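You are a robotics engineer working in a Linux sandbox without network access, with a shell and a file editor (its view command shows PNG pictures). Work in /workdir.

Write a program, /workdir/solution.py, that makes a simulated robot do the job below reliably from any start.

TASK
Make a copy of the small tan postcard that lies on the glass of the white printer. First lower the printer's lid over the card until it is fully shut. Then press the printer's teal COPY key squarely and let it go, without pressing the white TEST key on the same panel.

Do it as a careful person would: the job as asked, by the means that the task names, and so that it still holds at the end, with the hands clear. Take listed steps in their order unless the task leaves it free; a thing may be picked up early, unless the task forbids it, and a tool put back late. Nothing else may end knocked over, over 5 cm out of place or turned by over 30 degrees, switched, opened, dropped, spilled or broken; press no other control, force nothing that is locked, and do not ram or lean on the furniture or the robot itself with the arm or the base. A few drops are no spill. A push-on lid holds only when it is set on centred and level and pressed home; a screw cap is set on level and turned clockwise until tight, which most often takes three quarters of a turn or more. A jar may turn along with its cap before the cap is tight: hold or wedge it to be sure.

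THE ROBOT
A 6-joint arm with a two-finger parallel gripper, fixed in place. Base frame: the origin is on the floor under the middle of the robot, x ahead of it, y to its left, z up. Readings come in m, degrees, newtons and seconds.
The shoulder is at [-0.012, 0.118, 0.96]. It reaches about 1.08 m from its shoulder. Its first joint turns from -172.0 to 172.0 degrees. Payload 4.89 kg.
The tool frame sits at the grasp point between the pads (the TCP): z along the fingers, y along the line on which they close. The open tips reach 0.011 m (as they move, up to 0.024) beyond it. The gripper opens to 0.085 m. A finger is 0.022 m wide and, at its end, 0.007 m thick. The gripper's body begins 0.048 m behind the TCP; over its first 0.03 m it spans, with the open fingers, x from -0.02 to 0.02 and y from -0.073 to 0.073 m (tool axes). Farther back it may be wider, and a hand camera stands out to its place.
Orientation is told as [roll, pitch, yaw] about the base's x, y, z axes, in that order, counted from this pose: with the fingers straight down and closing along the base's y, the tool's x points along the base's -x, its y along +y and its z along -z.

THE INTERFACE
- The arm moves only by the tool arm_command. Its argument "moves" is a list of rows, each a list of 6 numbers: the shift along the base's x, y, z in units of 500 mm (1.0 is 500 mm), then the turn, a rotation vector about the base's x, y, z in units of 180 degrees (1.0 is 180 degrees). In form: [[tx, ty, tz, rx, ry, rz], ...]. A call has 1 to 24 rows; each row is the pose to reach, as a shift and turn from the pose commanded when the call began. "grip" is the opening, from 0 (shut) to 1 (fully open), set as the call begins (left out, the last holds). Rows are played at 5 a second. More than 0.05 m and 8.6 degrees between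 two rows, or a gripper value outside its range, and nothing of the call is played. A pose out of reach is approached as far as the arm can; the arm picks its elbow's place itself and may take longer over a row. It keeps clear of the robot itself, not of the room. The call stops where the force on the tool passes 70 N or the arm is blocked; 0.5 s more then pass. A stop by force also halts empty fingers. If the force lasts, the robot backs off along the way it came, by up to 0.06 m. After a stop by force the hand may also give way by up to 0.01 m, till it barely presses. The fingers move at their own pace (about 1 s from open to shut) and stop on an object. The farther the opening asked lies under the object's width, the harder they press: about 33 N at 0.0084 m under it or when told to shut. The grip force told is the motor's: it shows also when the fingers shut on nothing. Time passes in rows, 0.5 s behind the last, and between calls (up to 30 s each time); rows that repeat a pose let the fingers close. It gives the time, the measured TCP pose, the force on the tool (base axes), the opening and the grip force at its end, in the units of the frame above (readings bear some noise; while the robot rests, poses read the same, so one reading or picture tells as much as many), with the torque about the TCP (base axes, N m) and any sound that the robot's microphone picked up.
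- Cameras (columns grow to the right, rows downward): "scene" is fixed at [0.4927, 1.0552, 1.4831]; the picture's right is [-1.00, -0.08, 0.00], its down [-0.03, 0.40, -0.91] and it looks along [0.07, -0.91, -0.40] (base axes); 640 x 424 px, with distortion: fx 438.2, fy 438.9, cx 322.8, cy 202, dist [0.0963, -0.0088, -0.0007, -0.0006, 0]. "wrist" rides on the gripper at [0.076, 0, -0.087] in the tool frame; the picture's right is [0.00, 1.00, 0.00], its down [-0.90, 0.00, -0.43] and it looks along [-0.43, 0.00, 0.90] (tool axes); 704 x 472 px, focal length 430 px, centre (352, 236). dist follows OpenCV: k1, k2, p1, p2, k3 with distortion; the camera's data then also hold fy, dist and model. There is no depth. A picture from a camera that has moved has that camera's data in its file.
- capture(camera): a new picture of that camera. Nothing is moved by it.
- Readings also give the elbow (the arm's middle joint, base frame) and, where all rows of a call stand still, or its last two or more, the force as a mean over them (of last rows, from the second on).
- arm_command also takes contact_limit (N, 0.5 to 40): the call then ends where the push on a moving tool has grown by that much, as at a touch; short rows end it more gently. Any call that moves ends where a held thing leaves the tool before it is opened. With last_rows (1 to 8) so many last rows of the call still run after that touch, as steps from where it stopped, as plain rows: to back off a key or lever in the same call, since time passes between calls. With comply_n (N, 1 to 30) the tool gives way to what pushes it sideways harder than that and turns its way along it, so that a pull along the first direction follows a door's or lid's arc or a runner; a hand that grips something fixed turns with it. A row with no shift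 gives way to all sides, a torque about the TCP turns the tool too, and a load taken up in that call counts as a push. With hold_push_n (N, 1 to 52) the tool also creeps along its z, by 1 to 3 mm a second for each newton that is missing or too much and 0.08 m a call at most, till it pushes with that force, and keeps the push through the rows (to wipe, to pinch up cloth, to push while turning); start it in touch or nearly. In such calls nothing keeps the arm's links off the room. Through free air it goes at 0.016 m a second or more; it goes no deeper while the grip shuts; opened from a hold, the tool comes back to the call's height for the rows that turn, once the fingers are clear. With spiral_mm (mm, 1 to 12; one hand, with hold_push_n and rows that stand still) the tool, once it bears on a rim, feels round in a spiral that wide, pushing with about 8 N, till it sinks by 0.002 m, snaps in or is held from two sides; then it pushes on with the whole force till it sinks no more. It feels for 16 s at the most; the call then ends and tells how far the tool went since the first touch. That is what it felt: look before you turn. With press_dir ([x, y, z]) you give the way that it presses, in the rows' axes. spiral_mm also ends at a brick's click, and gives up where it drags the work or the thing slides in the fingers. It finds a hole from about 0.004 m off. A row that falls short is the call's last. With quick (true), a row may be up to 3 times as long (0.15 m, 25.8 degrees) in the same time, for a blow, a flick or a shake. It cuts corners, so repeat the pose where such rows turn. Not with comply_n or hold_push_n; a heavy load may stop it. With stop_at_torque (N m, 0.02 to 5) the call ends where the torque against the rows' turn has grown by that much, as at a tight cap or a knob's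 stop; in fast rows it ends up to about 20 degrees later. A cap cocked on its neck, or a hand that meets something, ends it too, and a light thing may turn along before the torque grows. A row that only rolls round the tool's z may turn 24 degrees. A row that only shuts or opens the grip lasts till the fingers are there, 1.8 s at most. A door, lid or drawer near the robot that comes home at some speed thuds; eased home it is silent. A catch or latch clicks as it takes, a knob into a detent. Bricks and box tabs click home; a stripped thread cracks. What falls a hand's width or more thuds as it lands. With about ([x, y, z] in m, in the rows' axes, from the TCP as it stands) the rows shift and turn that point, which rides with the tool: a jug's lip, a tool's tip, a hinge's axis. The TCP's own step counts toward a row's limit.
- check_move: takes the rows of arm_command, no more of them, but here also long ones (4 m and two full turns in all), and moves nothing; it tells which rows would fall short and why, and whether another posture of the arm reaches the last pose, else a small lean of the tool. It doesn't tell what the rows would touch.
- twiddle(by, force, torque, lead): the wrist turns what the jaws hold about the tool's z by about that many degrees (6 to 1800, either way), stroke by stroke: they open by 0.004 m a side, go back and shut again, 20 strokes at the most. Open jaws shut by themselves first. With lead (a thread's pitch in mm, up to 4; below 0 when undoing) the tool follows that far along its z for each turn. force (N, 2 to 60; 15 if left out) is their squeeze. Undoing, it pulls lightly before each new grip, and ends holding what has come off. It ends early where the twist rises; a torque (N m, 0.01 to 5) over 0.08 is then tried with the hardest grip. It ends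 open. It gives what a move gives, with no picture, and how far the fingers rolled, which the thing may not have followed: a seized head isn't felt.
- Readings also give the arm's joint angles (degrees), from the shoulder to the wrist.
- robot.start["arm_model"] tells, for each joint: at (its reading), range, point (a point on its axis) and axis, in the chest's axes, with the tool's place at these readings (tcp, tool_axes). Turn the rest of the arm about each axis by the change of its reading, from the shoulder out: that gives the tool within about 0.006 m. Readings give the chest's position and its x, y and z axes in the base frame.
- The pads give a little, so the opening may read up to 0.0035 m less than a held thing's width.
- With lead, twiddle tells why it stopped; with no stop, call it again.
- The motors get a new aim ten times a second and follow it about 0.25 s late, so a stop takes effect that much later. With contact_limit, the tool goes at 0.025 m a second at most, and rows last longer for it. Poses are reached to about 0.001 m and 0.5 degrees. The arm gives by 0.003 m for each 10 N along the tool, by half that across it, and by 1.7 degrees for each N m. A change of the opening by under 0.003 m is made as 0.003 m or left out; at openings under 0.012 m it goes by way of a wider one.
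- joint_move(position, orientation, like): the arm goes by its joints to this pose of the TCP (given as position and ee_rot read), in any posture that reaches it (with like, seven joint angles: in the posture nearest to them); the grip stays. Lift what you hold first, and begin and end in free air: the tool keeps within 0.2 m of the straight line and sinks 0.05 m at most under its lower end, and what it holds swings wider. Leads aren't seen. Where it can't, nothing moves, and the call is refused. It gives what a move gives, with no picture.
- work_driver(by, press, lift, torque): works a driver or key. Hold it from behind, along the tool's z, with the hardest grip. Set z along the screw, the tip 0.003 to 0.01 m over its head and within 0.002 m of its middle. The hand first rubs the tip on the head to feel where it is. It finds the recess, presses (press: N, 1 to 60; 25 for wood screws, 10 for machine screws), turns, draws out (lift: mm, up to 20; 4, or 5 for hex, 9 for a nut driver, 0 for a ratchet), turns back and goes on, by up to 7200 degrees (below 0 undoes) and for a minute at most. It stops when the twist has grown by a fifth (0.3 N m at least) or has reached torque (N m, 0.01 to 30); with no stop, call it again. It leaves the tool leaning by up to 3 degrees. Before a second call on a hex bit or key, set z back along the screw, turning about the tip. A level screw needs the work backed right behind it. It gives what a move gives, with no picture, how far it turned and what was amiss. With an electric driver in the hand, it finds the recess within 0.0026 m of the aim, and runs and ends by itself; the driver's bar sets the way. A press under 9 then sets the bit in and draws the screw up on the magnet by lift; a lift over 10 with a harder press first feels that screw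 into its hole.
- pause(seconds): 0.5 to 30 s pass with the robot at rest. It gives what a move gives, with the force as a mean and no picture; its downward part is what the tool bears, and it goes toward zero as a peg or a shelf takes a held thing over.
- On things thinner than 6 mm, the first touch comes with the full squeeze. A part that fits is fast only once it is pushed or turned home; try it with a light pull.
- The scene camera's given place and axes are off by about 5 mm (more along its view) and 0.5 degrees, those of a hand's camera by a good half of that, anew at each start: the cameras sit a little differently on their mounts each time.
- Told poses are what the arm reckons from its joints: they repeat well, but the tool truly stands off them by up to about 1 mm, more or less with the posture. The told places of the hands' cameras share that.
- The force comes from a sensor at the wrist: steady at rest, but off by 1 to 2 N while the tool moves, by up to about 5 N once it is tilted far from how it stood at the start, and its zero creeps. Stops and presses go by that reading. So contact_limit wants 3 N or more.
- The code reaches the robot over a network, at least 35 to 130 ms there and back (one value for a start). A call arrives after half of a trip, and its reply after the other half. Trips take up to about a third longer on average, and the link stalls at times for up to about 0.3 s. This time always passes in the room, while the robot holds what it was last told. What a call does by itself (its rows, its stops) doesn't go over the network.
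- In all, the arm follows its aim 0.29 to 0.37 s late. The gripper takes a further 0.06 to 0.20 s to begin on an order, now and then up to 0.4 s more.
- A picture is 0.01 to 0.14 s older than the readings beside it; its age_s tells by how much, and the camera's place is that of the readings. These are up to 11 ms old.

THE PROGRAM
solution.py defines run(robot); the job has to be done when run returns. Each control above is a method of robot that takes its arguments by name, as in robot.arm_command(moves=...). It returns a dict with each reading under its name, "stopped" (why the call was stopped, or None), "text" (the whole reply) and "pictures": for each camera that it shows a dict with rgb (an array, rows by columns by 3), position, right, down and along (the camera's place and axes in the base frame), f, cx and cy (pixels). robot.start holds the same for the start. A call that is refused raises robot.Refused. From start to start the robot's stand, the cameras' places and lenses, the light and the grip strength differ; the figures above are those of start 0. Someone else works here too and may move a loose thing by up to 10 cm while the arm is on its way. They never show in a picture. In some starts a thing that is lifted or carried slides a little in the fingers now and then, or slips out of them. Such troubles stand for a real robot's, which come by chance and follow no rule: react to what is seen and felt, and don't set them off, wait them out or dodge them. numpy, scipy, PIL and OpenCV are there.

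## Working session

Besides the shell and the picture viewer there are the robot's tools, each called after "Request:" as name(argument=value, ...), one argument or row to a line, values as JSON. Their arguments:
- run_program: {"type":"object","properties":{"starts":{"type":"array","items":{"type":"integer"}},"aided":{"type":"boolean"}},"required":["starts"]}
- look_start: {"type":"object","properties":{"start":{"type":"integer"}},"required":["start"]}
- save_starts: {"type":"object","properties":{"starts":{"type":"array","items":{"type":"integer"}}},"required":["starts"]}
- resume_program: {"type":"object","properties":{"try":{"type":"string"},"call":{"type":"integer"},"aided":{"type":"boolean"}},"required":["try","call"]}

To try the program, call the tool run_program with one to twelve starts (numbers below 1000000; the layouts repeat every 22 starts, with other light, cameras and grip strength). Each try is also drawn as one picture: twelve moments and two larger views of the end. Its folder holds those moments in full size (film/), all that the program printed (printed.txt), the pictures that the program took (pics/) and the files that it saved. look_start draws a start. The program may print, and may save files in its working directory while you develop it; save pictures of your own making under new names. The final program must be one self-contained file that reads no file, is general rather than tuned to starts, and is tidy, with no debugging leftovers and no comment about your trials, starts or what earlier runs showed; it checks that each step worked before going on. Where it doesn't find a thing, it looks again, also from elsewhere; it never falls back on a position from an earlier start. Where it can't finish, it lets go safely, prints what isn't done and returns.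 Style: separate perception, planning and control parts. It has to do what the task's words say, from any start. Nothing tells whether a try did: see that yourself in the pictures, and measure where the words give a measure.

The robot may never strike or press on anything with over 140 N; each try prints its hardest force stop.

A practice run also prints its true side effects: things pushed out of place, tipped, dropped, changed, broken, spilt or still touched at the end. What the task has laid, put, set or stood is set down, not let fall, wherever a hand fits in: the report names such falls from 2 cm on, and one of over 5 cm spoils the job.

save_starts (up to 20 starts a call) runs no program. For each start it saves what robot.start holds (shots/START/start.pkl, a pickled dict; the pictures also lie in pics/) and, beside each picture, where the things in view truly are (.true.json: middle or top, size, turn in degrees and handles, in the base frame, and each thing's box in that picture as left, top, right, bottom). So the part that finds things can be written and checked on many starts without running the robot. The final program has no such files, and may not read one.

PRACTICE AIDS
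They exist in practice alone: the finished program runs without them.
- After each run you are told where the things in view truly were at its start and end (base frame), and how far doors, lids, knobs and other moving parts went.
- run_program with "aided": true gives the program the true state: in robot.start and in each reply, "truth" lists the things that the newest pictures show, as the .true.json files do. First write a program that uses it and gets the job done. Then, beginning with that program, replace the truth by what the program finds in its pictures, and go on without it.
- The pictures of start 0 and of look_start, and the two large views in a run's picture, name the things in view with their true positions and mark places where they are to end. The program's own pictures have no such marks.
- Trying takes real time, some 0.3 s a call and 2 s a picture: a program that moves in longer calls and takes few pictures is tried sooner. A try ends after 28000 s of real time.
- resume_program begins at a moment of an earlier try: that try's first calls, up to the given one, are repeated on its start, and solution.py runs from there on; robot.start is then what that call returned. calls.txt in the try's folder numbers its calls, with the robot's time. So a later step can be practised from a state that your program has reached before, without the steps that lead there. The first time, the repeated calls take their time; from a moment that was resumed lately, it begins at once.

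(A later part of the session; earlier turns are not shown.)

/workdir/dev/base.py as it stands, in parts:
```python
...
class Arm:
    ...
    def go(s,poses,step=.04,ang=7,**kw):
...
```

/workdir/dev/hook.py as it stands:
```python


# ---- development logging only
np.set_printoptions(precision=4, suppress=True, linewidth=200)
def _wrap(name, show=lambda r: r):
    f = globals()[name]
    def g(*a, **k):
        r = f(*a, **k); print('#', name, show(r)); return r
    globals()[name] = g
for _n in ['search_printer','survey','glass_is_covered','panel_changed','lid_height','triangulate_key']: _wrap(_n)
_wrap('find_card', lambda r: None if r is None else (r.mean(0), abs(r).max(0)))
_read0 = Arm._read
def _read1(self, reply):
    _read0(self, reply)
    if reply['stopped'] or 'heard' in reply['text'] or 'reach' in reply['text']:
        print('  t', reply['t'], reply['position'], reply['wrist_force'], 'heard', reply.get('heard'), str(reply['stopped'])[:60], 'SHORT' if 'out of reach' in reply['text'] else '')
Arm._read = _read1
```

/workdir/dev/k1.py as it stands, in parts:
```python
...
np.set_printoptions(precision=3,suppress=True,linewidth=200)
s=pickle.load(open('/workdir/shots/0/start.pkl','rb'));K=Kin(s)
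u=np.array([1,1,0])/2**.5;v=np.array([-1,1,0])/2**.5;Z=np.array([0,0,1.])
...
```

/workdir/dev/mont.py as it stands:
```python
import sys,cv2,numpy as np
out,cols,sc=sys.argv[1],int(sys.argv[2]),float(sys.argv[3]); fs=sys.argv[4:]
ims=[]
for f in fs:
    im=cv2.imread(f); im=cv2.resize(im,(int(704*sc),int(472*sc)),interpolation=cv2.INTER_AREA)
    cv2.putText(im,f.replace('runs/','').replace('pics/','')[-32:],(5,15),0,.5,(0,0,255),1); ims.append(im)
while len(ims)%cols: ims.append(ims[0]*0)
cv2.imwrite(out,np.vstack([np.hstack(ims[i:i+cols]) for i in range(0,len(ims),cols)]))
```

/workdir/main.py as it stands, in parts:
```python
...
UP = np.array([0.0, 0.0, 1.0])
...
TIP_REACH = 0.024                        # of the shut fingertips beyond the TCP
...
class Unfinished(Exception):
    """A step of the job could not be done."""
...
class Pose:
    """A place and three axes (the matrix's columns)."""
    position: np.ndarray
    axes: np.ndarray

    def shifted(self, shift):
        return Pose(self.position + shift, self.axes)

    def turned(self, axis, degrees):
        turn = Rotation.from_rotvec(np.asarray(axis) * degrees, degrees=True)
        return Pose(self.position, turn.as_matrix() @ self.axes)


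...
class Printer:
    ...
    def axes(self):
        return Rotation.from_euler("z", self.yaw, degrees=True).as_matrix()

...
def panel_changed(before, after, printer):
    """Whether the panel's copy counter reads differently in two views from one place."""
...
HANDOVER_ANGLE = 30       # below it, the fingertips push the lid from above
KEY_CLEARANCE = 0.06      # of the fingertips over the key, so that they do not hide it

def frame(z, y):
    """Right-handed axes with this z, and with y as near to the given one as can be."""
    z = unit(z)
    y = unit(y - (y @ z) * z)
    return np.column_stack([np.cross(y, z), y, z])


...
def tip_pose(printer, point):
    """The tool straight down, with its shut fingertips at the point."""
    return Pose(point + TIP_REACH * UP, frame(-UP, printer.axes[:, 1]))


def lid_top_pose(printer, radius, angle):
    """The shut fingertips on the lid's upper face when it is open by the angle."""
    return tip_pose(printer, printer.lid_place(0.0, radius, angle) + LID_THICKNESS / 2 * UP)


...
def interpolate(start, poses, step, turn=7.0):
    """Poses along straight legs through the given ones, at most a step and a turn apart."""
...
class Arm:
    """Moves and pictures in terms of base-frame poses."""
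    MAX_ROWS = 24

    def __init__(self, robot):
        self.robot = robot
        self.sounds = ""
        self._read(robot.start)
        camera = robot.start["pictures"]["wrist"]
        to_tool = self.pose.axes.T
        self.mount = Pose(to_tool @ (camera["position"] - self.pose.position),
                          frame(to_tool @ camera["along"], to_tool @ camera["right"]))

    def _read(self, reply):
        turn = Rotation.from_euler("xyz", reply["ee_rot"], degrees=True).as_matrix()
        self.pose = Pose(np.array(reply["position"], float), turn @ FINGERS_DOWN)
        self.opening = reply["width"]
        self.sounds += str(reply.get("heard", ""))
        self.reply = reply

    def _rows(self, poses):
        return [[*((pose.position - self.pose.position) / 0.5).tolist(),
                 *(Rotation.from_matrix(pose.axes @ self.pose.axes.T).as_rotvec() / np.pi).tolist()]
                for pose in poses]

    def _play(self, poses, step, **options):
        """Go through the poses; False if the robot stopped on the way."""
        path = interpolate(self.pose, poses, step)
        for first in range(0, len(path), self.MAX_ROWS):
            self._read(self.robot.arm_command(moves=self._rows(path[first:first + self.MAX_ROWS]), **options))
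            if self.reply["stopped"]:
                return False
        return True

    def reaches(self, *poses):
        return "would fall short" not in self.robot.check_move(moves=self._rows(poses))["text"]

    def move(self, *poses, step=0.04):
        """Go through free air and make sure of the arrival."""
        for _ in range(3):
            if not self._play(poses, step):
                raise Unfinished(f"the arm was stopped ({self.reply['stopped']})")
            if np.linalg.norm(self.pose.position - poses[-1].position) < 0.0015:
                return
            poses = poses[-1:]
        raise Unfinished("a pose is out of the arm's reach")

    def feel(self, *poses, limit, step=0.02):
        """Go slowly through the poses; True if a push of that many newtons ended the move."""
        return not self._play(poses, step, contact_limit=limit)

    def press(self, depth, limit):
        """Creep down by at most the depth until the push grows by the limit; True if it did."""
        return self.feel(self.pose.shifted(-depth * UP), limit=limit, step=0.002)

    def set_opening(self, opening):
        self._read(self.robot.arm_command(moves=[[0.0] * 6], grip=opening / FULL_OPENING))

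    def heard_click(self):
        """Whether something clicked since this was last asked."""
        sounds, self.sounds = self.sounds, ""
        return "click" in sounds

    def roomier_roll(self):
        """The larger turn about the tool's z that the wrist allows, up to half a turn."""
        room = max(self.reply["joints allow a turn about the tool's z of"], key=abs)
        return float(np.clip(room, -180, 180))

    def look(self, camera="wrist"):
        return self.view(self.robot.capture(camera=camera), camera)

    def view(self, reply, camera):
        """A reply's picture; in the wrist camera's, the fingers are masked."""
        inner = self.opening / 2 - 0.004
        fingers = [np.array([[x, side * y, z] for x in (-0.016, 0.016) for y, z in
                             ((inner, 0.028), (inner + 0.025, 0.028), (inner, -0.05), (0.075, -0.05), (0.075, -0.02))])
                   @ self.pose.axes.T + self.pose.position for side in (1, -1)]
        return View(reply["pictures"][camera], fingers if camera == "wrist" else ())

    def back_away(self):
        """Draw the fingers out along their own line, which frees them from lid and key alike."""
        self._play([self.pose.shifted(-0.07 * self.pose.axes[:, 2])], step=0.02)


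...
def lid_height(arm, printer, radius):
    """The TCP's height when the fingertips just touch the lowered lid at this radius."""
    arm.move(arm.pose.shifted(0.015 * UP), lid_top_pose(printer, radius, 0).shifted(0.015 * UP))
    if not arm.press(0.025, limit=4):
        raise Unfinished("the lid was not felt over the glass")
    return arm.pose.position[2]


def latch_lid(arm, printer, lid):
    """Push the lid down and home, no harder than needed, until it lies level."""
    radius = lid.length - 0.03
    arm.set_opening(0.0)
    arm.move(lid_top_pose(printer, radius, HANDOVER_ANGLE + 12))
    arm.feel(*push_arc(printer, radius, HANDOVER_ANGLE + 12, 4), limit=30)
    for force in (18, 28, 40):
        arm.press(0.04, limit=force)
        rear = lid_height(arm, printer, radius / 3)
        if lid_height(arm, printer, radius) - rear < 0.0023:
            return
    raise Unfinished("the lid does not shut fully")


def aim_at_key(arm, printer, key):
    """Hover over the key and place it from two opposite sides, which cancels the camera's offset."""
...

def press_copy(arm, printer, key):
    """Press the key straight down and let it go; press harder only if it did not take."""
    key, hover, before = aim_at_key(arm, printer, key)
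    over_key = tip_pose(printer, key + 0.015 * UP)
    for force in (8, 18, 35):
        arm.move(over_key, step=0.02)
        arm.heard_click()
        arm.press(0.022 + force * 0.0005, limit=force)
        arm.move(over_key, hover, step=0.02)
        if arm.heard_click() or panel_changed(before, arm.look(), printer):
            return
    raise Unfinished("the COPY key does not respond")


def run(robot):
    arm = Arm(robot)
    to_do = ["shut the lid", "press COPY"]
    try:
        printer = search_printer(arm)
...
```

Request:
run_program(
  starts=[0,1,2],
)

```text
start 0: the program ran to its end; ended at 100 s after 46 calls; force stops 0; side effects: none; picture: runs/007_start0/film.png
truly, at the start (base frame, m): printer lid middle [0.808, 0.171, 1.005], turned to 85.0 degrees (shut 0.0, open 85.0); printer copy key middle [0.806, 0.46, 0.868], slid to -0.0 (shut 0.0, open 0.002); printer test page key middle [0.834, 0.432, 0.868], slid to -0.0 (shut 0.0, open 0.002)
truly, at the end (base frame, m): printer lid middle [0.724, 0.256, 0.875], turned to -0.0 degrees (shut 0.0, open 85.0); printer copy key middle [0.806, 0.46, 0.868], slid to -0.0 (shut 0.0, open 0.002); printer test page key middle [0.834, 0.432, 0.868], slid to -0.0 (shut 0.0, open 0.002); printer ink door middle [0.785, 0.474, 0.795], turned to 0.1 degrees (shut 0.0, open 70.0); printer middle [0.776, 0.25, 0.835], turned -135.0 degrees; phone charging pad cord middle [1.031, 0.233, 0.955]; printer cord middle [1.031, 0.207, 0.931]; printer paper stack middle [0.893, 0.133, 0.887], turned -135.0 degrees; price list middle [1.082, 0.566, 0.75], its own corners [[0.953, 0.445, 0.75], [1.167, 0.411, 0.75], [1.21, 0.687, 0.75], [0.997, 0.721, 0.749]], 100% lying open; order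 form middle [1.078, 0.619, 0.751], its own corners [[0.914, 0.555, 0.75], [1.099, 0.444, 0.751], [1.242, 0.683, 0.751], [1.057, 0.794, 0.749]], 100% lying open; printer plug middle [1.007, 0.149, 1.206], turned -135.0 degrees; phone charging pad middle [1.138, 0.347, 0.756], turned 135.0 degrees; design sketch middle [1.124, 0.609, 0.751], its own corners [[0.948, 0.623, 0.75], [1.066, 0.442, 0.751], [1.3, 0.594, 0.75], [1.182, 0.775, 0.75]], 100% lying open
truly, parts that move: printer lid turns from 0 (shut) to 85 (open) degrees: 85 at the start, -0 to 85 on the way, -0 at the end; printer copy key slides from 0 (shut) to 2 (open) mm: -0 at the start, -0 to -0 on the way, -0 at the end; printer test page key slides from 0 (shut) to 2 (open) mm: -0 at the start, -0 to -0 on the way, -0 at the end; printer ink door turns from 0 (shut) to 70 (open) degrees: 0 at the start, 0 to 0.1 on the way, 0.1 at the end; upper filing drawer slides from 0 (shut) to 317 (open) mm: 0 at the start, 0 to 0 on the way, 0 at the end
# search_printer Printer(centre=array([0.7328, 0.2437, 0.8565]), yaw=np.float64(44.49340412732985), size=array([0.2902, 0.2149]))
# triangulate_key [0.8042 0.4633 0.8662]
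# survey (Printer(centre=array([0.7265, 0.2516, 0.8635]), yaw=np.float64(44.95770018211867), size=array([0.2914, 0.2156])), Lid(angle=84.0, length=0.2715994500760191), array([0.8042, 0.4633, 0.8662]))
# find_card (array([ 0.0013, -0.0003]), array([0.0403, 0.0518]))
# glass_is_covered True
  t 45.2 [0.6463, 0.3325, 0.9046] [0.4, -0.3, 1.7] heard click stopped in row 13: the force on the tool changed by as much  
  t 49.5 [0.7604, 0.2178, 0.9051] [0.3, -0.1, 1.3] heard None stopped in row 9: the force on the tool changed by as much a 
# lid_height 0.9051
  t 53.8 [0.6464, 0.3318, 0.9051] [0.0, 0.1, 0.7] heard None stopped in row 9: the force on the tool changed by as much a 
# lid_height 0.9051
# triangulate_key None
# triangulate_key None
# triangulate_key None
  t 100.4 [0.8099, 0.4557, 1.0017] [-0.4, -0.6, -0.5] heard None None SHORT
Stopped: the COPY key was not seen from close by. Not done: press COPY.

start 1: the program ran to its end; ended at 99 s after 46 calls; force stops 1, the hardest at 70 N; side effects: none; picture: runs/007_start1/film.png
truly, at the start (base frame, m): printer lid middle [0.773, 0.136, 1.005], turned to 85.0 degrees (shut 0.0, open 85.0); printer copy key middle [0.771, 0.425, 0.868], slid to -0.0 (shut 0.0, open 0.002); printer test page key middle [0.799, 0.396, 0.868], slid to -0.0 (shut 0.0, open 0.002)
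truly, at the end (base frame, m): printer lid middle [0.689, 0.22, 0.875], turned to -0.0 degrees (shut 0.0, open 85.0); printer copy key middle [0.771, 0.425, 0.868], slid to -0.0 (shut 0.0, open 0.002); printer test page key middle [0.799, 0.396, 0.868], slid to -0.0 (shut 0.0, open 0.002); printer ink door middle [0.75, 0.439, 0.795], turned to 0.1 degrees (shut 0.0, open 70.0); printer middle [0.74, 0.215, 0.835], turned -135.0 degrees; phone charging pad cord middle [0.996, 0.198, 0.955]; printer cord middle [0.996, 0.172, 0.931]; printer paper stack middle [0.857, 0.098, 0.887], turned -135.0 degrees; phone charging pad plug middle [0.972, 0.113, 1.166], turned -135.0 degrees; price list middle [1.046, 0.531, 0.75], its own corners [[0.918, 0.41, 0.75], [1.131, 0.376, 0.75], [1.175, 0.652, 0.75], [0.961, 0.685, 0.749]], 100% lying open; printer plug middle [0.972, 0.113, 1.206], turned -135.0 degrees; order form middle [1.043, 0.584, 0.751], its own corners [[0.878, 0.52, 0.75], [1.064, 0.409, 0.751], [1.207, 0.648, 0.751], [1.022, 0.759, 0.749]], 100% lying open; phone charging pad middle [1.103, 0.312, 0.756], turned 135.0 degrees; design sketch middle [1.089, 0.573, 0.751], its own corners [[0.913, 0.588, 0.75], [1.031, 0.407, 0.751], [1.265, 0.559, 0.75], [1.147, 0.74, 0.75]], 100% lying open
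truly, parts that move: printer lid turns from 0 (shut) to 85 (open) degrees: 85 at the start, -0 to 85 on the way, -0 at the end; printer copy key slides from 0 (shut) to 2 (open) mm: -0 at the start, -0 to -0 on the way, -0 at the end; printer test page key slides from 0 (shut) to 2 (open) mm: -0 at the start, -0 to -0 on the way, -0 at the end; printer ink door turns from 0 (shut) to 70 (open) degrees: 0 at the start, 0 to 0.1 on the way, 0.1 at the end; upper filing drawer slides from 0 (shut) to 317 (open) mm: 0 at the start, 0 to 0 on the way, 0 at the end
# search_printer Printer(centre=array([0.696 , 0.2058, 0.8627]), yaw=np.float64(45.67906408724451), size=array([0.2918, 0.2137]))
# triangulate_key [0.7703 0.4302 0.8697]
# survey (Printer(centre=array([0.6934, 0.2198, 0.8655]), yaw=np.float64(44.96406503085236), size=array([0.2896, 0.2138])), Lid(angle=85.0, length=0.26775455942604853), array([0.7703, 0.4302, 0.8697]))
# find_card (array([-0.0008,  0.0016]), array([0.0408, 0.0531]))
# glass_is_covered True
  t 43.9 [0.615, 0.2974, 0.9047] [0.5, -0.7, 0.9] heard click stopped in row 12: the force on the tool passed its limit at 
  t 48.5 [0.7268, 0.1863, 0.9044] [0.2, 0.3, 0.2] heard None stopped in row 10: the force on the tool changed by as much  
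# lid_height 0.9044
  t 52.9 [0.6153, 0.2988, 0.9045] [0.4, 0.0, 0.9] heard None stopped in row 10: the force on the tool changed by as much  
# lid_height 0.9045
# triangulate_key None
# triangulate_key None
# triangulate_key None
Stopped: the COPY key was not seen from close by. Not done: press COPY.

start 2: the program ran to its end; ended at 102 s after 46 calls; force stops 0; side effects: none; picture: runs/007_start2/film.png
truly, at the start (base frame, m): printer lid middle [0.808, 0.1, 1.005], turned to 85.0 degrees (shut 0.0, open 85.0); printer copy key middle [0.806, 0.389, 0.868], slid to -0.0 (shut 0.0, open 0.002); printer test page key middle [0.834, 0.361, 0.868], slid to -0.0 (shut 0.0, open 0.002)
truly, at the end (base frame, m): printer lid middle [0.724, 0.185, 0.875], turned to -0.0 degrees (shut 0.0, open 85.0); printer copy key middle [0.806, 0.389, 0.868], slid to -0.0 (shut 0.0, open 0.002); printer test page key middle [0.834, 0.361, 0.868], slid to -0.0 (shut 0.0, open 0.002); printer ink door middle [0.785, 0.403, 0.795], turned to 0.1 degrees (shut 0.0, open 70.0); printer middle [0.776, 0.179, 0.835], turned -135.0 degrees; phone charging pad cord middle [1.031, 0.163, 0.955]; printer cord middle [1.031, 0.137, 0.931]; printer paper stack middle [0.893, 0.062, 0.887], turned -135.0 degrees; price list middle [1.082, 0.495, 0.75], its own corners [[0.953, 0.374, 0.75], [1.167, 0.341, 0.75], [1.21, 0.616, 0.75], [0.997, 0.65, 0.749]], 100% lying open; order form middle [1.078, 0.548, 0.751], its own corners [[0.914, 0.484, 0.75], [1.099, 0.373, 0.751], [1.243, 0.612, 0.751], [1.057, 0.724, 0.749]], 100% lying open; phone charging pad middle [1.138, 0.276, 0.756], turned 135.0 degrees; design sketch middle [1.124, 0.538, 0.751], its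 own corners [[0.948, 0.552, 0.75], [1.066, 0.371, 0.751], [1.3, 0.523, 0.75], [1.182, 0.704, 0.75]], 100% lying open
truly, parts that move: printer lid turns from 0 (shut) to 85 (open) degrees: 85 at the start, -0 to 85 on the way, -0 at the end; printer copy key slides from 0 (shut) to 2 (open) mm: -0 at the start, -0 to -0 on the way, -0 at the end; printer test page key slides from 0 (shut) to 2 (open) mm: -0 at the start, -0 to -0 on the way, -0 at the end; printer ink door turns from 0 (shut) to 70 (open) degrees: 0 at the start, 0 to 0.1 on the way, 0.1 at the end; upper filing drawer slides from 0 (shut) to 317 (open) mm: 0 at the start, 0 to 0 on the way, 0 at the end
# search_printer Printer(centre=array([0.7404, 0.1724, 0.8412]), yaw=np.float64(44.46541043353764), size=array([0.2927, 0.213 ]))
# triangulate_key [0.8048 0.3911 0.8692]
# survey (Printer(centre=array([0.7291, 0.1834, 0.8665]), yaw=np.float64(45.02903902729111), size=array([0.2858, 0.2112])), Lid(angle=85.0, length=0.2632080588596479), array([0.8048, 0.3911, 0.8692]))
# find_card (array([0.0011, 0.0004]), array([0.0391, 0.0504]))
# glass_is_covered True
  t 45.4 [0.6536, 0.2587, 0.9048] [0.5, 0.7, 2.1] heard click stopped in row 15: the force on the tool changed by as much  
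  t 49.9 [0.7633, 0.1495, 0.905] [0.4, -0.3, 0.9] heard None stopped in row 11: the force on the tool changed by as much  
# lid_height 0.905
  t 54.4 [0.6532, 0.2592, 0.9048] [0.6, -0.2, 1.2] heard None stopped in row 10: the force on the tool changed by as much  
# lid_height 0.9048
# triangulate_key None
# triangulate_key None
# triangulate_key None
Stopped: the COPY key was not seen from close by. Not done: press COPY.
```

```bash
cd /workdir; cat runs/007_start1/calls.txt | head -30 | tr '\n' ';'; ls runs/007_start1/pics | grep png | tr '\n' ' '; python3 dev/mont.py dev/z.png 3 .8 $(ls runs/007_start1/pics/*wrist.png | sed -n 2,7p) $(ls runs/007_start2/pics/*wrist.png | sed -n 2,7p)
```

```text
1 1.0 s arm_command;2 1.1 s check_move;3 3.3 s arm_command;4 3.4 s capture;5 3.5 s check_move;6 5.4 s arm_command;7 5.5 s capture;8 8.8 s arm_command;9 8.9 s capture;10 10.0 s arm_command;11 11.5 s arm_command;12 15.2 s arm_command;13 25.7 s arm_command;14 28.2 s arm_command;15 30.7 s arm_command;16 30.8 s capture;17 32.5 s arm_command;18 33.8 s arm_command;19 41.0 s arm_command;20 43.9 s arm_command;21 45.8 s arm_command;22 48.5 s arm_command;23 50.3 s arm_command;24 52.9 s arm_command;25 55.2 s arm_command;26 60.7 s arm_command;27 61.8 s arm_command;28 61.9 s capture;29 67.4 s arm_command;30 68.4 s arm_command;000_scene.png 000_wrist.png 004_wrist.png 008_wrist.png 010_wrist.png 019_wrist.png 036_wrist.png 040_wrist.png 045_wrist.png 049_wrist.png 054_wrist.png 058_wrist.png 
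```

View /workdir/dev/z.png

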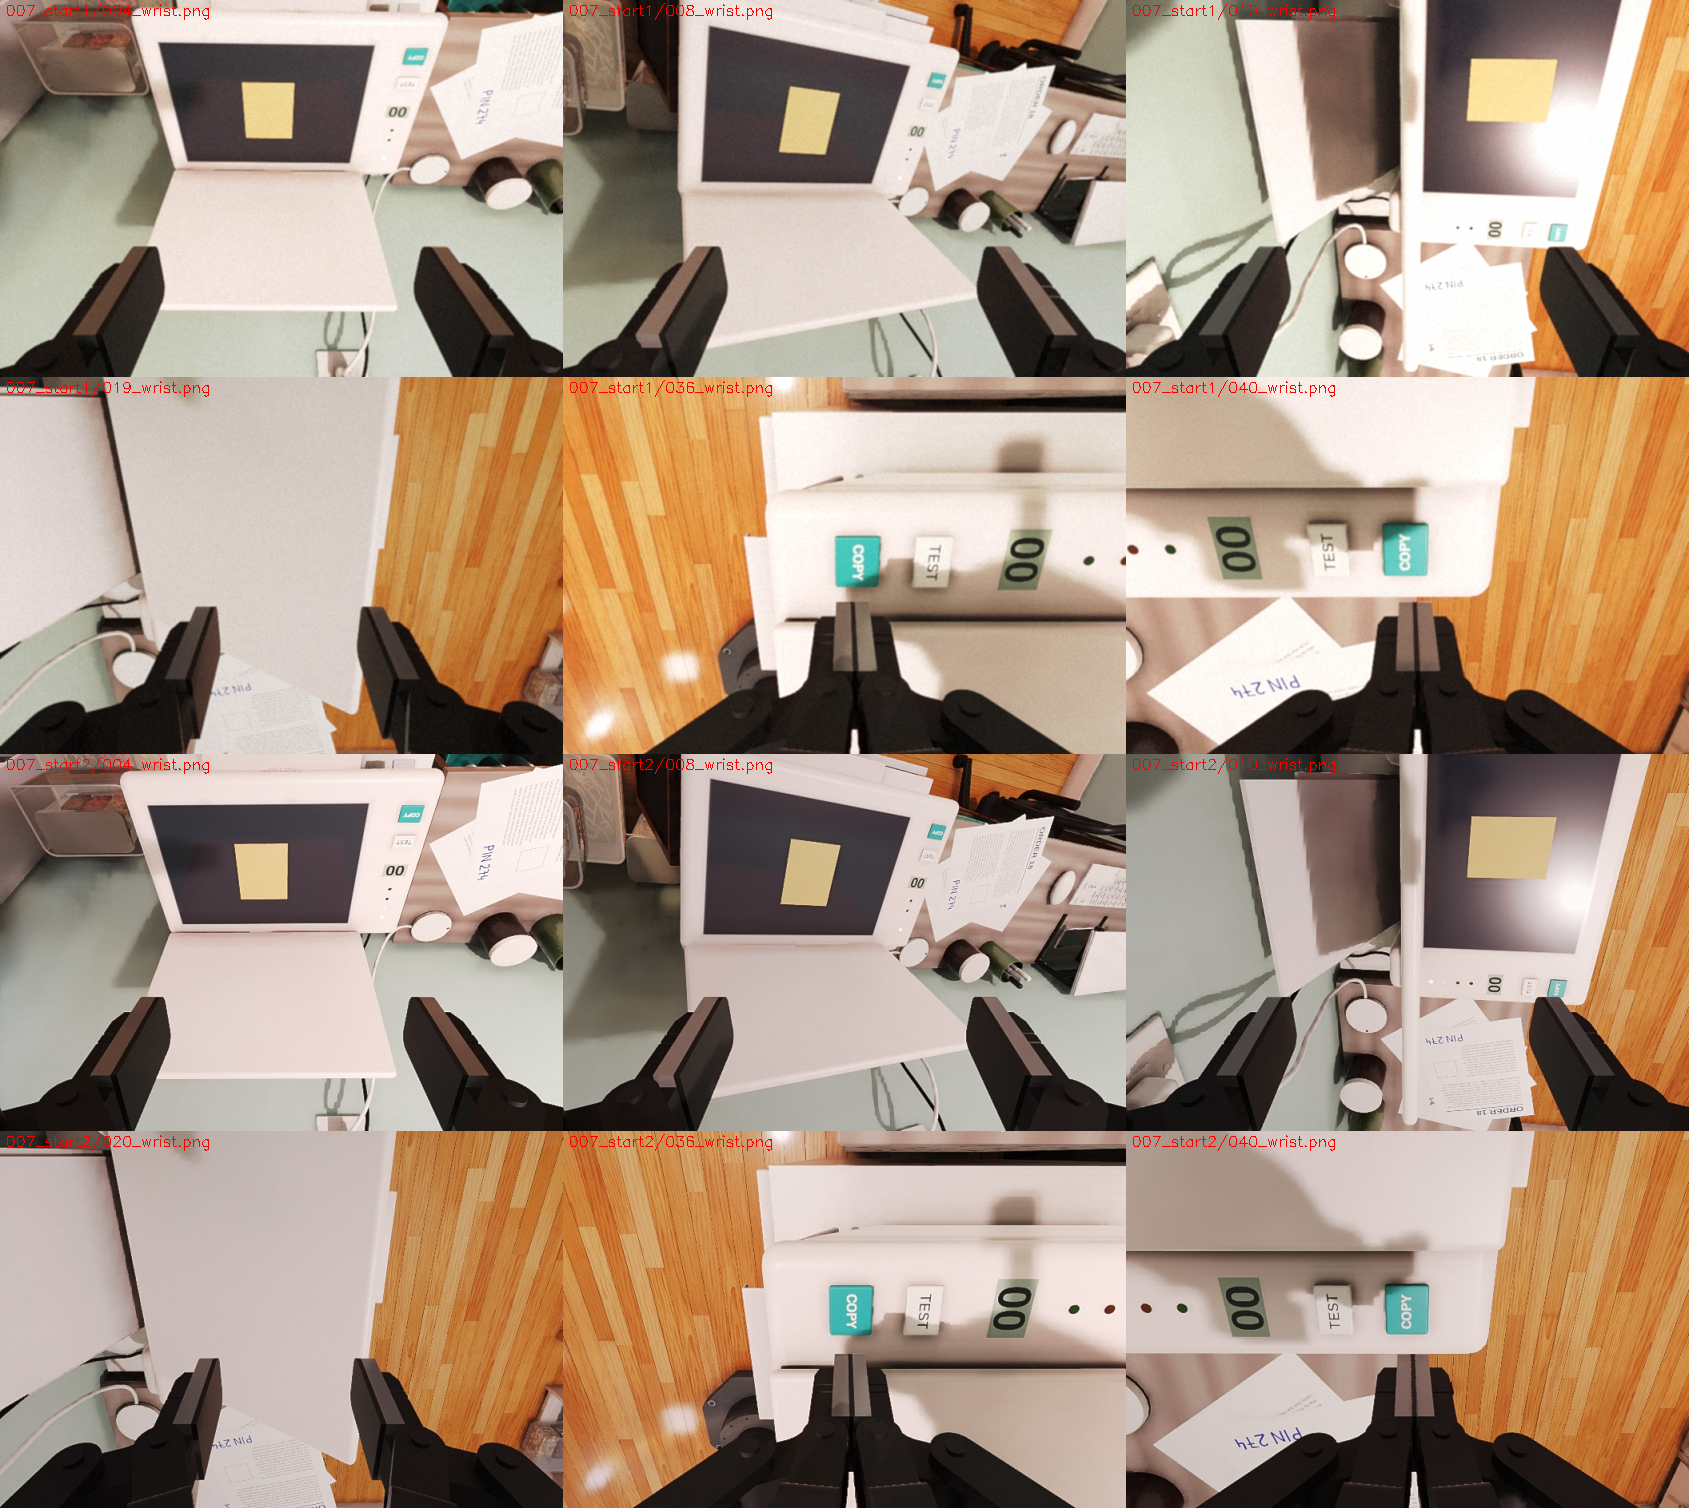

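```bash
cd /workdir; cat > dev/util.py <<'E'
import sys; sys.path.insert(0,'/workdir')
from main import *
import pickle,json,time,glob
np.set_printoptions(precision=4,suppress=True,linewidth=200)
class FakeRobot:
    start=pickle.load(open('/workdir/shots/0/start.pkl','rb'))
ARM=Arm(FakeRobot())
def pic(f):
    p=json.load(open(f.replace('.png','.json'))); p['rgb']=cv2.imread(f)[:,:,::-1]; return p
def wview(f,opening,fn=None):
    p=pic(f)
    if fn: p['rgb']=fn(p['rgb'])
    A=frame(np.array(p['along']),np.array(p['right']))@ARM.mount.axes.T
    ARM.pose=Pose(np.array(p['position'])-A@ARM.mount.position,A); ARM.opening=opening
    return ARM.view({'pictures':{'wrist':p}},'wrist')
E
cat > dev/t2.py <<'E'
from util import *
ims=[]
for n in ['036','040']:
    v=wview(f'/workdir/runs/007_start1/pics/{n}_wrist.png',0.0)
    ims.append((v.rgb*(.5+.5*v.free[...,None]))[:,:,::-1])
cv2.imwrite('z.png',np.hstack(ims))
E
(cd dev; python3 t2.py)
cat dev/base.py > solution.py; cat >> solution.py <<'E'
def run(robot):
    A=Arm(robot)
    p=A.p.copy(); print(p)
    for z in np.arange(.915,.890,-.001):
        o=A.go([(np.r_[p[:2],z],A.cR)]*2)
        print(round(z,4),A.p[2],o.get('mean force'),o.get('heard'),o['stopped'])
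        if o['stopped'] or A.f[2]>30: break
E
```

```text
[ WARN:0@0.325] global loadsave.cpp:1063 imwrite_ Unsupported depth image for selected encoder is fallbacked to CV_8U.
```

Request:
resume_program(
  try="007_start1",
  call=19,
)

```text
start 1: the program ran to its end; ended at 68 s after 25 calls; force stops 0; side effects: printer lid is still touched; picture: runs/008_start1/film.png
truly, at the start (base frame, m): printer lid middle [0.773, 0.136, 1.005], turned to 85.0 degrees (shut 0.0, open 85.0); printer copy key middle [0.771, 0.425, 0.868], slid to -0.0 (shut 0.0, open 0.002); printer test page key middle [0.799, 0.396, 0.868], slid to -0.0 (shut 0.0, open 0.002)
truly, at the end (base frame, m): printer lid middle [0.689, 0.22, 0.875], turned to -0.0 degrees (shut 0.0, open 85.0); printer copy key middle [0.771, 0.425, 0.868], slid to -0.0 (shut 0.0, open 0.002); printer test page key middle [0.799, 0.396, 0.868], slid to -0.0 (shut 0.0, open 0.002); printer middle [0.74, 0.215, 0.835], turned -135.0 degrees; printer ink door middle [0.75, 0.439, 0.795], turned to 0.1 degrees (shut 0.0, open 70.0); printer paper stack middle [0.857, 0.098, 0.886], turned -135.0 degrees; phone charging pad cord middle [0.996, 0.198, 0.955]; expanding file middle [0.668, 0.329, 0.507], turned -135.0 degrees; printer cord middle [0.996, 0.172, 0.931]; upper filing drawer middle [0.713, 0.284, 0.486], slid to 0.0 (shut 0.0, open 0.317)
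truly, parts that move: printer lid turns from 0 (shut) to 85 (open) degrees: 85 at the start, -0 to 85 on the way, -0 at the end; printer copy key slides from 0 (shut) to 2 (open) mm: -0 at the start, -0 to -0 on the way, -0 at the end; printer test page key slides from 0 (shut) to 2 (open) mm: -0 at the start, -0 to -0 on the way, -0 at the end; printer ink door turns from 0 (shut) to 70 (open) degrees: 0 at the start, 0 to 0.1 on the way, 0.1 at the end; upper filing drawer slides from 0 (shut) to 317 (open) mm: 0 at the start, 0 to 0 on the way, 0 at the end
[0.6152 0.2981 0.9213]
0.915 0.9155 None None None
0.914 0.9148 None None None
0.913 0.9145 None None None
0.912 0.9144 None None None
0.911 0.9139 None None None
0.91 0.9134 None None None
0.909 0.9129 None None None
0.908 0.9124 None None None
0.907 0.9121 None None None
0.906 0.9119 None None None
0.905 0.9113 None None None
0.904 0.9111 None None None
0.903 0.9048 None click None
0.902 0.9048 None None None
0.901 0.9048 None None None
0.9 0.9048 None None None
0.899 0.9048 None None None
0.898 0.9047 None None None
0.897 0.9047 None None None
0.896 0.9047 None None None
0.895 0.9047 None None None
0.894 0.9047 None None None
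0.893 0.9047 None None None
0.892 0.9047 None None None
0.891 0.9047 None None None
```

View /workdir/dev/z.png

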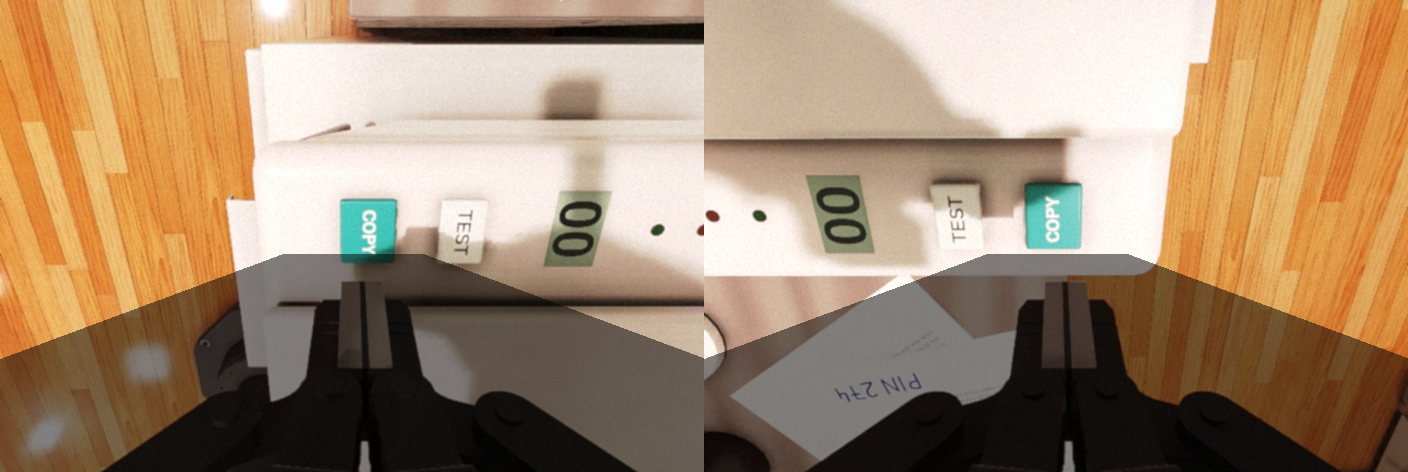

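```bash
cd /workdir; cat dev/base.py > solution.py; cat >> solution.py <<'E'
def run(robot):
    A=Arm(robot)
    v=np.array([-1,1,0])/2**.5
    p=A.p.copy()+v*0.012; A.go([(p,A.cR)])
    for z in np.arange(.9175,.890,-.0015):
        o=A.go([(np.r_[p[:2],z],A.cR)],step=.00051,contact_limit=16)
        print(round(z,4),A.p[2],A.f,o.get('heard'),o['stopped'])
        if o['stopped'] or o.get('heard'): break
    A.go([(np.r_[p[:2],.93],A.cR)])
E
```

```text
(no output)
```

Request:
resume_program(
  try="007_start1",
  call=19,
)

```text
start 1: the program ran to its end; ended at 57 s after 12 calls; force stops 0; side effects: none; picture: runs/009_start1/film.png
truly, at the start (base frame, m): printer lid middle [0.773, 0.136, 1.005], turned to 85.0 degrees (shut 0.0, open 85.0); printer copy key middle [0.771, 0.425, 0.868], slid to -0.0 (shut 0.0, open 0.002); printer test page key middle [0.799, 0.396, 0.868], slid to -0.0 (shut 0.0, open 0.002)
truly, at the end (base frame, m): printer lid middle [0.689, 0.22, 0.875], turned to -0.0 degrees (shut 0.0, open 85.0); printer copy key middle [0.771, 0.425, 0.868], slid to -0.0 (shut 0.0, open 0.002); printer test page key middle [0.799, 0.396, 0.868], slid to -0.0 (shut 0.0, open 0.002); printer middle [0.74, 0.215, 0.835], turned -135.0 degrees; printer ink door middle [0.75, 0.439, 0.795], turned to 0.1 degrees (shut 0.0, open 70.0); printer paper stack middle [0.857, 0.098, 0.887], turned -135.0 degrees; phone charging pad cord middle [0.996, 0.198, 0.955]; printer cord middle [0.996, 0.172, 0.931]; expanding file middle [0.668, 0.329, 0.507], turned -135.0 degrees
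truly, parts that move: printer lid turns from 0 (shut) to 85 (open) degrees: 85 at the start, -0 to 85 on the way, -0 at the end; printer copy key slides from 0 (shut) to 2 (open) mm: -0 at the start, -0 to -0 on the way, -0 at the end; printer test page key slides from 0 (shut) to 2 (open) mm: -0 at the start, -0 to -0 on the way, -0 at the end; printer ink door turns from 0 (shut) to 70 (open) degrees: 0 at the start, 0 to 0.1 on the way, 0.1 at the end; upper filing drawer slides from 0 (shut) to 317 (open) mm: 0 at the start, 0 to 0 on the way, 0 at the end
0.9175 0.918 [-0.2  0.3  0.2] None None
0.916 0.9162 [-0.2  0.1  0.1] None None
0.9145 0.9153 [-0.2 -0.3  1.8] None None
0.913 0.9149 [-0.6 -0.2  4.1] None None
0.9115 0.9139 [-1.1 -0.4  6.5] None None
0.91 0.9135 [-1.5 -0.7  8.1] None None
0.9085 0.9129 [-1.7 -0.5  9.9] None None
0.907 0.9122 [-2.4 -0.7 12.2] None None
0.9055 0.9116 [-2.4 -0.8 14.4] None None
0.904 0.9045 [-0.9 -0.5  1.8] click None
```

```bash
cd /workdir; python3 - <<'E'
s=open('main.py').read()
def rep(a,b):
    global s
    assert s.count(a)==1,a
    s=s.replace(a,b)
rep('''    def _rows(self, poses):
        return [[*((pose.position - self.pose.position) / 0.5).tolist(),
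                 *(Rotation.from_matrix(pose.axes @ self.pose.axes.T).as_rotvec() / np.pi).tolist()]
                for pose in poses]

    def _play(self, poses, step, **options):
        """Go through the poses; False if the robot stopped on the way."""
        path = interpolate(self.pose, poses, step)
        for first in range(0, len(path), self.MAX_ROWS):
            self._read(self.robot.arm_command(moves=self._rows(path[first:first + self.MAX_ROWS]), **options))
            if self.reply["stopped"]:
                return False
        return True

    def reaches(self, *poses):
        return "would fall short" not in self.robot.check_move(moves=self._rows(poses))["text"]
''','''    @staticmethod
    def _rows(start, poses):
        return [[*((pose.position - start.position) / 0.5).tolist(),
                 *(Rotation.from_matrix(pose.axes @ start.axes.T).as_rotvec() / np.pi).tolist()]
                for pose in poses]

    def _play(self, poses, step, **options):
        """Go through the poses; False if the robot was stopped on the way."""
        path = [self.pose] + interpolate(self.pose, poses, step)
        for first in range(0, len(path) - 1, self.MAX_ROWS):
            rows = self._rows(path[first], path[first + 1:first + 1 + self.MAX_ROWS])
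            self._read(self.robot.arm_command(moves=rows, **options))
            if self.reply["stopped"]:
                return False
            if "out of reach" in self.reply["text"]:
                raise Unfinished("a pose is out of the arm's reach")
        return True

    def reaches(self, *poses):
        return "would fall short" not in self.robot.check_move(moves=self._rows(self.pose, poses))["text"]
''')
rep('''            poses = poses[-1:]
        raise Unfinished("a pose is out of the arm's reach")
''','''            poses = poses[-1:]
        raise Unfinished("the arm did not arrive where it was sent")
''')
rep('''    def set_opening(self''','''    def ease_home(self, limit, depth=0.045, nudge=0.0015):
        """Nudge down until a catch clicks or the push reaches the limit, so that its snap stays soft."""
        unloaded = self.reply["wrist_force"][2]
        self.heard_click()
        for _ in range(round(depth / nudge)):
            free = self._play([self.pose.shifted(-nudge * UP)], step=0.0006)
            if self.heard_click() or not free or self.reply["wrist_force"][2] - unloaded > limit:
                return

    def set_opening(self''')
rep('''        inner = self.opening / 2 - 0.004
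        fingers = [np.array([[x, side * y, z] for x in (-0.016, 0.016) for y, z in
                             ((inner, 0.028), (inner + 0.025, 0.028), (inner, -0.05), (0.075, -0.05), (0.075, -0.02))])
                   @ self.pose.axes.T + self.pose.position for side in (1, -1)]
''','''        inner = self.opening / 2 - 0.004
        profile = [(inner, TIP_REACH), (inner + 0.02, TIP_REACH), (inner, -0.05), (0.075, -0.05), (0.075, -0.025)]
        fingers = [np.array([[x, side * y, z] for x in (-0.013, 0.013) for y, z in profile])
                   @ self.pose.axes.T + self.pose.position for side in (1, -1)]
''')
rep('''        self._play([self.pose.shifted(-0.07 * self.pose.axes[:, 2])], step=0.02)
''','''        path = interpolate(self.pose, [self.pose.shifted(-0.06 * self.pose.axes[:, 2])], step=0.02)
        self._read(self.robot.arm_command(moves=self._rows(self.pose, path)))
''')
rep('KEY_CLEARANCE = 0.06 ','KEY_CLEARANCE = 0.07 ')
rep('''    radius = lid.length - 0.03
''','''    radius = lid.length - 0.025
''')
rep('''    for force in (18, 28, 40):
        arm.press(0.04, limit=force)
''','''    for force in (30, 50):
        arm.ease_home(limit=force)
''')
open('main.py','w').write(s)
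E
cat >> dev/hook.py <<'E'
_eh = Arm.ease_home
def _eh1(self, *a, **k):
    F=[]; r0=self._read
    def rd(reply): r0(reply); F.append(reply['wrist_force'][2])
    self._read=rd; _eh(self,*a,**k); del self._read; print('# ease_home', F)
Arm.ease_home=_eh1
E
cat main.py dev/hook.py > solution.py
```

```text
(no output)
```

Request:
run_program(
  starts=[0,1,2],
)

```text
start 0: the program ran to its end; ended at 87 s after 44 calls; force stops 0; side effects: none; picture: runs/010_start0/film.png
truly, at the start (base frame, m): printer lid middle [0.808, 0.171, 1.005], turned to 85.0 degrees (shut 0.0, open 85.0); printer copy key middle [0.806, 0.46, 0.868], slid to -0.0 (shut 0.0, open 0.002); printer test page key middle [0.834, 0.432, 0.868], slid to -0.0 (shut 0.0, open 0.002)
truly, at the end (base frame, m): printer lid middle [0.724, 0.256, 0.875], turned to -0.0 degrees (shut 0.0, open 85.0); printer copy key middle [0.806, 0.46, 0.868], slid to -0.0 (shut 0.0, open 0.002); printer test page key middle [0.834, 0.432, 0.868], slid to -0.0 (shut 0.0, open 0.002); printer middle [0.776, 0.25, 0.835], turned -135.0 degrees; printer ink door middle [0.785, 0.474, 0.795], turned to 0.1 degrees (shut 0.0, open 70.0); printer paper stack middle [0.893, 0.133, 0.887], turned -135.0 degrees; phone charging pad cord middle [1.031, 0.233, 0.955]
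truly, parts that move: printer lid turns from 0 (shut) to 85 (open) degrees: 85 at the start, -0 to 85 on the way, -0 at the end; printer copy key slides from 0 (shut) to 2 (open) mm: -0 at the start, -0 to 1.4 on the way, -0 at the end; printer test page key slides from 0 (shut) to 2 (open) mm: -0 at the start, -0 to -0 on the way, -0 at the end; printer ink door turns from 0 (shut) to 70 (open) degrees: 0 at the start, 0 to 0.1 on the way, 0.1 at the end; upper filing drawer slides from 0 (shut) to 317 (open) mm: 0 at the start, 0 to 0 on the way, 0 at the end
# search_printer Printer(centre=array([0.7328, 0.2437, 0.8565]), yaw=np.float64(44.49340412732985), size=array([0.2902, 0.2149]))
# triangulate_key [0.805  0.4639 0.8646]
# survey (Printer(centre=array([0.7265, 0.2515, 0.8633]), yaw=np.float64(44.951226145787416), size=array([0.2916, 0.2157])), Lid(angle=84.0, length=0.2717186070928397), array([0.805 , 0.4639, 0.8646]))
# find_card (array([ 0.0012, -0.0004]), array([0.0402, 0.0519]))
# glass_is_covered True
  t 54.1 [0.6433, 0.3354, 0.9059] [0.2, 0.1, 0.2] heard click None 
# ease_home [0.1, -0.1, 1.1, 2.9, 5.1, 5.8, 8.0, 9.2, 0.2]
  t 58.4 [0.7583, 0.219, 0.9051] [0.8, -0.8, 0.5] heard None stopped in row 9: the force on the tool changed by as much a 
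# lid_height 0.9051
  t 62.7 [0.6429, 0.3357, 0.9051] [0.3, 0.2, 1.1] heard None stopped in row 9: the force on the tool changed by as much a 
# lid_height 0.9051
# triangulate_key [0.8052 0.4606 0.8651]
  t 82.6 [0.8046, 0.4605, 0.8927] [-0.1, -0.7, 2.7] heard click stopped in row 11: the force on the tool changed by as much  
Done: the lid is shut over the card and COPY was pressed once.

start 1: the program ran to its end; ended at 90 s after 47 calls; force stops 0; side effects: none; picture: runs/010_start1/film.png
truly, at the start (base frame, m): printer lid middle [0.773, 0.136, 1.005], turned to 85.0 degrees (shut 0.0, open 85.0); printer copy key middle [0.771, 0.425, 0.868], slid to -0.0 (shut 0.0, open 0.002); printer test page key middle [0.799, 0.396, 0.868], slid to -0.0 (shut 0.0, open 0.002)
truly, at the end (base frame, m): printer lid middle [0.689, 0.22, 0.875], turned to -0.0 degrees (shut 0.0, open 85.0); printer copy key middle [0.771, 0.425, 0.868], slid to -0.0 (shut 0.0, open 0.002); printer test page key middle [0.799, 0.396, 0.868], slid to -0.0 (shut 0.0, open 0.002); printer middle [0.74, 0.215, 0.835], turned -135.0 degrees; printer ink door middle [0.75, 0.439, 0.795], turned to 0.1 degrees (shut 0.0, open 70.0); printer paper stack middle [0.857, 0.098, 0.887], turned -135.0 degrees; phone charging pad cord middle [0.996, 0.198, 0.955]; phone charging pad plug middle [0.972, 0.113, 1.166], turned -135.0 degrees
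truly, parts that move: printer lid turns from 0 (shut) to 85 (open) degrees: 85 at the start, -0 to 85 on the way, -0 at the end; printer copy key slides from 0 (shut) to 2 (open) mm: -0 at the start, -0 to 1.6 on the way, -0 at the end; printer test page key slides from 0 (shut) to 2 (open) mm: -0 at the start, -0 to -0 on the way, -0 at the end; printer ink door turns from 0 (shut) to 70 (open) degrees: 0 at the start, 0 to 0.1 on the way, 0.1 at the end; upper filing drawer slides from 0 (shut) to 317 (open) mm: 0 at the start, 0 to 0 on the way, 0 at the end
# search_printer Printer(centre=array([0.696 , 0.2058, 0.8627]), yaw=np.float64(45.67906408724451), size=array([0.2918, 0.2137]))
# triangulate_key [0.7712 0.4305 0.8676]
# survey (Printer(centre=array([0.6937, 0.2195, 0.8647]), yaw=np.float64(44.95253858674026), size=array([0.29  , 0.2141])), Lid(angle=85.0, length=0.2680968134882128), array([0.7712, 0.4305, 0.8676]))
# find_card (array([-0.0005,  0.0025]), array([0.04 , 0.054]))
# glass_is_covered True
  t 56.8 [0.6126, 0.3009, 0.9044] [-1.0, -0.9, 5.2] heard click None 
# ease_home [0.4, 0.4, 0.5, 1.8, 3.7, 5.7, 7.7, 10.0, 11.9, 13.0, 13.4, 5.2]
  t 62.2 [0.7262, 0.187, 0.9047] [0.2, 0.3, 0.6] heard None stopped in row 10: the force on the tool changed by as much  
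# lid_height 0.9047
  t 66.9 [0.6112, 0.3015, 0.9049] [0.3, -0.1, 0.8] heard None stopped in row 10: the force on the tool changed by as much  
# lid_height 0.9049
# triangulate_key [0.7703 0.4259 0.8673]
  t 86.9 [0.771, 0.4256, 0.892] [0.4, 0.1, 2.1] heard click stopped in row 12: the force on the tool changed by as much  
Done: the lid is shut over the card and COPY was pressed once.

start 2: the program ran to its end; ended at 94 s after 47 calls; force stops 0; side effects: none; picture: runs/010_start2/film.png
truly, at the start (base frame, m): printer lid middle [0.808, 0.1, 1.005], turned to 85.0 degrees (shut 0.0, open 85.0); printer copy key middle [0.806, 0.389, 0.868], slid to -0.0 (shut 0.0, open 0.002); printer test page key middle [0.834, 0.361, 0.868], slid to -0.0 (shut 0.0, open 0.002)
truly, at the end (base frame, m): printer lid middle [0.724, 0.185, 0.875], turned to -0.0 degrees (shut 0.0, open 85.0); printer copy key middle [0.806, 0.389, 0.868], slid to -0.0 (shut 0.0, open 0.002); printer test page key middle [0.834, 0.361, 0.868], slid to -0.0 (shut 0.0, open 0.002); printer middle [0.776, 0.179, 0.835], turned -135.0 degrees; printer ink door middle [0.785, 0.403, 0.795], turned to 0.1 degrees (shut 0.0, open 70.0); printer paper stack middle [0.893, 0.062, 0.887], turned -135.0 degrees; phone charging pad cord middle [1.031, 0.163, 0.955]; phone charging pad plug middle [1.007, 0.078, 1.166], turned -135.0 degrees
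truly, parts that move: printer lid turns from 0 (shut) to 85 (open) degrees: 85 at the start, -0 to 85 on the way, -0 at the end; printer copy key slides from 0 (shut) to 2 (open) mm: -0 at the start, -0 to 1.3 on the way, -0 at the end; printer test page key slides from 0 (shut) to 2 (open) mm: -0 at the start, -0 to -0 on the way, -0 at the end; printer ink door turns from 0 (shut) to 70 (open) degrees: 0 at the start, 0 to 0.1 on the way, 0.1 at the end; upper filing drawer slides from 0 (shut) to 317 (open) mm: 0 at the start, 0 to 0 on the way, 0 at the end
# search_printer Printer(centre=array([0.7404, 0.1724, 0.8412]), yaw=np.float64(44.46541043353764), size=array([0.2927, 0.213 ]))
# triangulate_key [0.8055 0.3913 0.8683]
# survey (Printer(centre=array([0.7292, 0.1832, 0.8664]), yaw=np.float64(45.02623536547763), size=array([0.2859, 0.2113])), Lid(angle=85.0, length=0.2633104532118533), array([0.8055, 0.3913, 0.8683]))
# find_card (array([0.001 , 0.0013]), array([0.039 , 0.0513]))
# glass_is_covered True
  t 58.0 [0.6498, 0.2624, 0.9048] [-1.2, -0.7, 4.0] heard click None 
# ease_home [0.9, 0.3, 0.5, 0.2, 1.7, 3.6, 5.9, 8.1, 10.2, 10.6, 13.6, 4.0]
  t 63.4 [0.7615, 0.1515, 0.9047] [0.0, -0.3, 0.6] heard None stopped in row 11: the force on the tool changed by as much  
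# lid_height 0.9047
  t 67.9 [0.6501, 0.2626, 0.9048] [0.5, -0.4, 0.7] heard None stopped in row 10: the force on the tool changed by as much  
# lid_height 0.9048
# triangulate_key [0.8052 0.3914 0.8676]
  t 89.5 [0.8055, 0.3914, 0.8926] [-0.2, -0.1, 2.6] heard click stopped in row 13: the force on the tool changed by as much  
Done: the lid is shut over the card and COPY was pressed once.
```

```bash
cd /workdir; python3 - <<'E'
s=open('main.py').read()
def rep(a,b):
    global s
    assert s.count(a)==1,a
    s=s.replace(a,b)
a=s.index('    def press(self, depth, limit):'); b=s.index('    def set_opening(self')
s=s[:a]+'''    def ease_home(self, limit, depth):
        """Nudge down until something clicks, and a little on to seat it; True if it clicked.

        The pace keeps a catch's snap soft. It gives up at the depth or at a push of the limit.
        """
        unloaded = self.reply["wrist_force"][2]
        for _ in range(round(depth / self.NUDGE)):
            free = self._play([self.pose.shifted(-self.NUDGE * UP)], step=0.0006)
            if "click" in str(self.reply.get("heard")):
                self._play([self.pose.shifted(-self.SEAT * UP)], step=0.0011)
                return True
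            if not free or self.reply["wrist_force"][2] - unloaded > limit:
                break
        return False

'''+s[b:]
rep('''    MAX_ROWS = 24
''','''    MAX_ROWS = 24
    NUDGE = 0.0015
    SEAT = 0.004
''')
rep('''        self.sounds = ""
''','')
rep('''        self.sounds += str(reply.get("heard", ""))
''','')
a=s.index('    def heard_click(self):'); b=s.index('    def roomier_roll(self')
s=s[:a]+s[b:]
rep('''    arm.move(arm.pose.shifted(0.015 * UP), lid_top_pose(printer, radius, 0).shifted(0.015 * UP))
    if not arm.press(0.025, limit=4):
''','''    shut = lid_top_pose(printer, radius, 0)
    arm.move(arm.pose.shifted(0.025 * UP), shut.shifted(0.02 * UP))
    if not arm.feel(shut.shifted(-0.012 * UP), limit=4, step=0.002):
''')
rep('''    for force in (30, 50):
        arm.ease_home(limit=force)
''','''    for force in (30, 45):
        arm.ease_home(limit=force, depth=0.05)
''')
rep("        if lid_height(arm, printer, radius) - rear < 0.0023:","        if abs(lid_height(arm, printer, radius) - rear) < 0.0025:")
a=s.index('def press_copy('); b=s.index('def run(robot)')
s=s[:a]+'''def press_copy(arm, printer, key):
    """Press the key straight down and let it go; try again only if it neither clicked nor counted."""
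    for force in (20, 40):
        key, hover, before = aim_at_key(arm, printer, key)
        over_key = tip_pose(printer, key + 0.012 * UP)
        arm.move(over_key, step=0.02)
        clicked = arm.ease_home(limit=force, depth=0.045)
        arm.move(over_key, hover, step=0.02)
        for _ in range(2):
            if panel_changed(before, arm.look(), printer):
                return
            arm.wait(2)
        if clicked:
            raise Unfinished("COPY clicked, but the counter was not seen to change")
    raise Unfinished("the COPY key does not respond")


'''+s[b:]
rep('''    def roomier_roll(self''','''    def wait(self, seconds):
        self._read(self.robot.pause(seconds=seconds))

    def roomier_roll(self''')
open('main.py','w').write(s)
h=open('dev/hook.py').read()
h=h.replace("_eh(self,*a,**k); del self._read; print('# ease_home', F)","r=_eh(self,*a,**k); del self._read; print('# ease_home', r, F); return r")
open('dev/hook.py','w').write(h)
E
cat main.py dev/hook.py > solution.py
```

```text
(no output)
```

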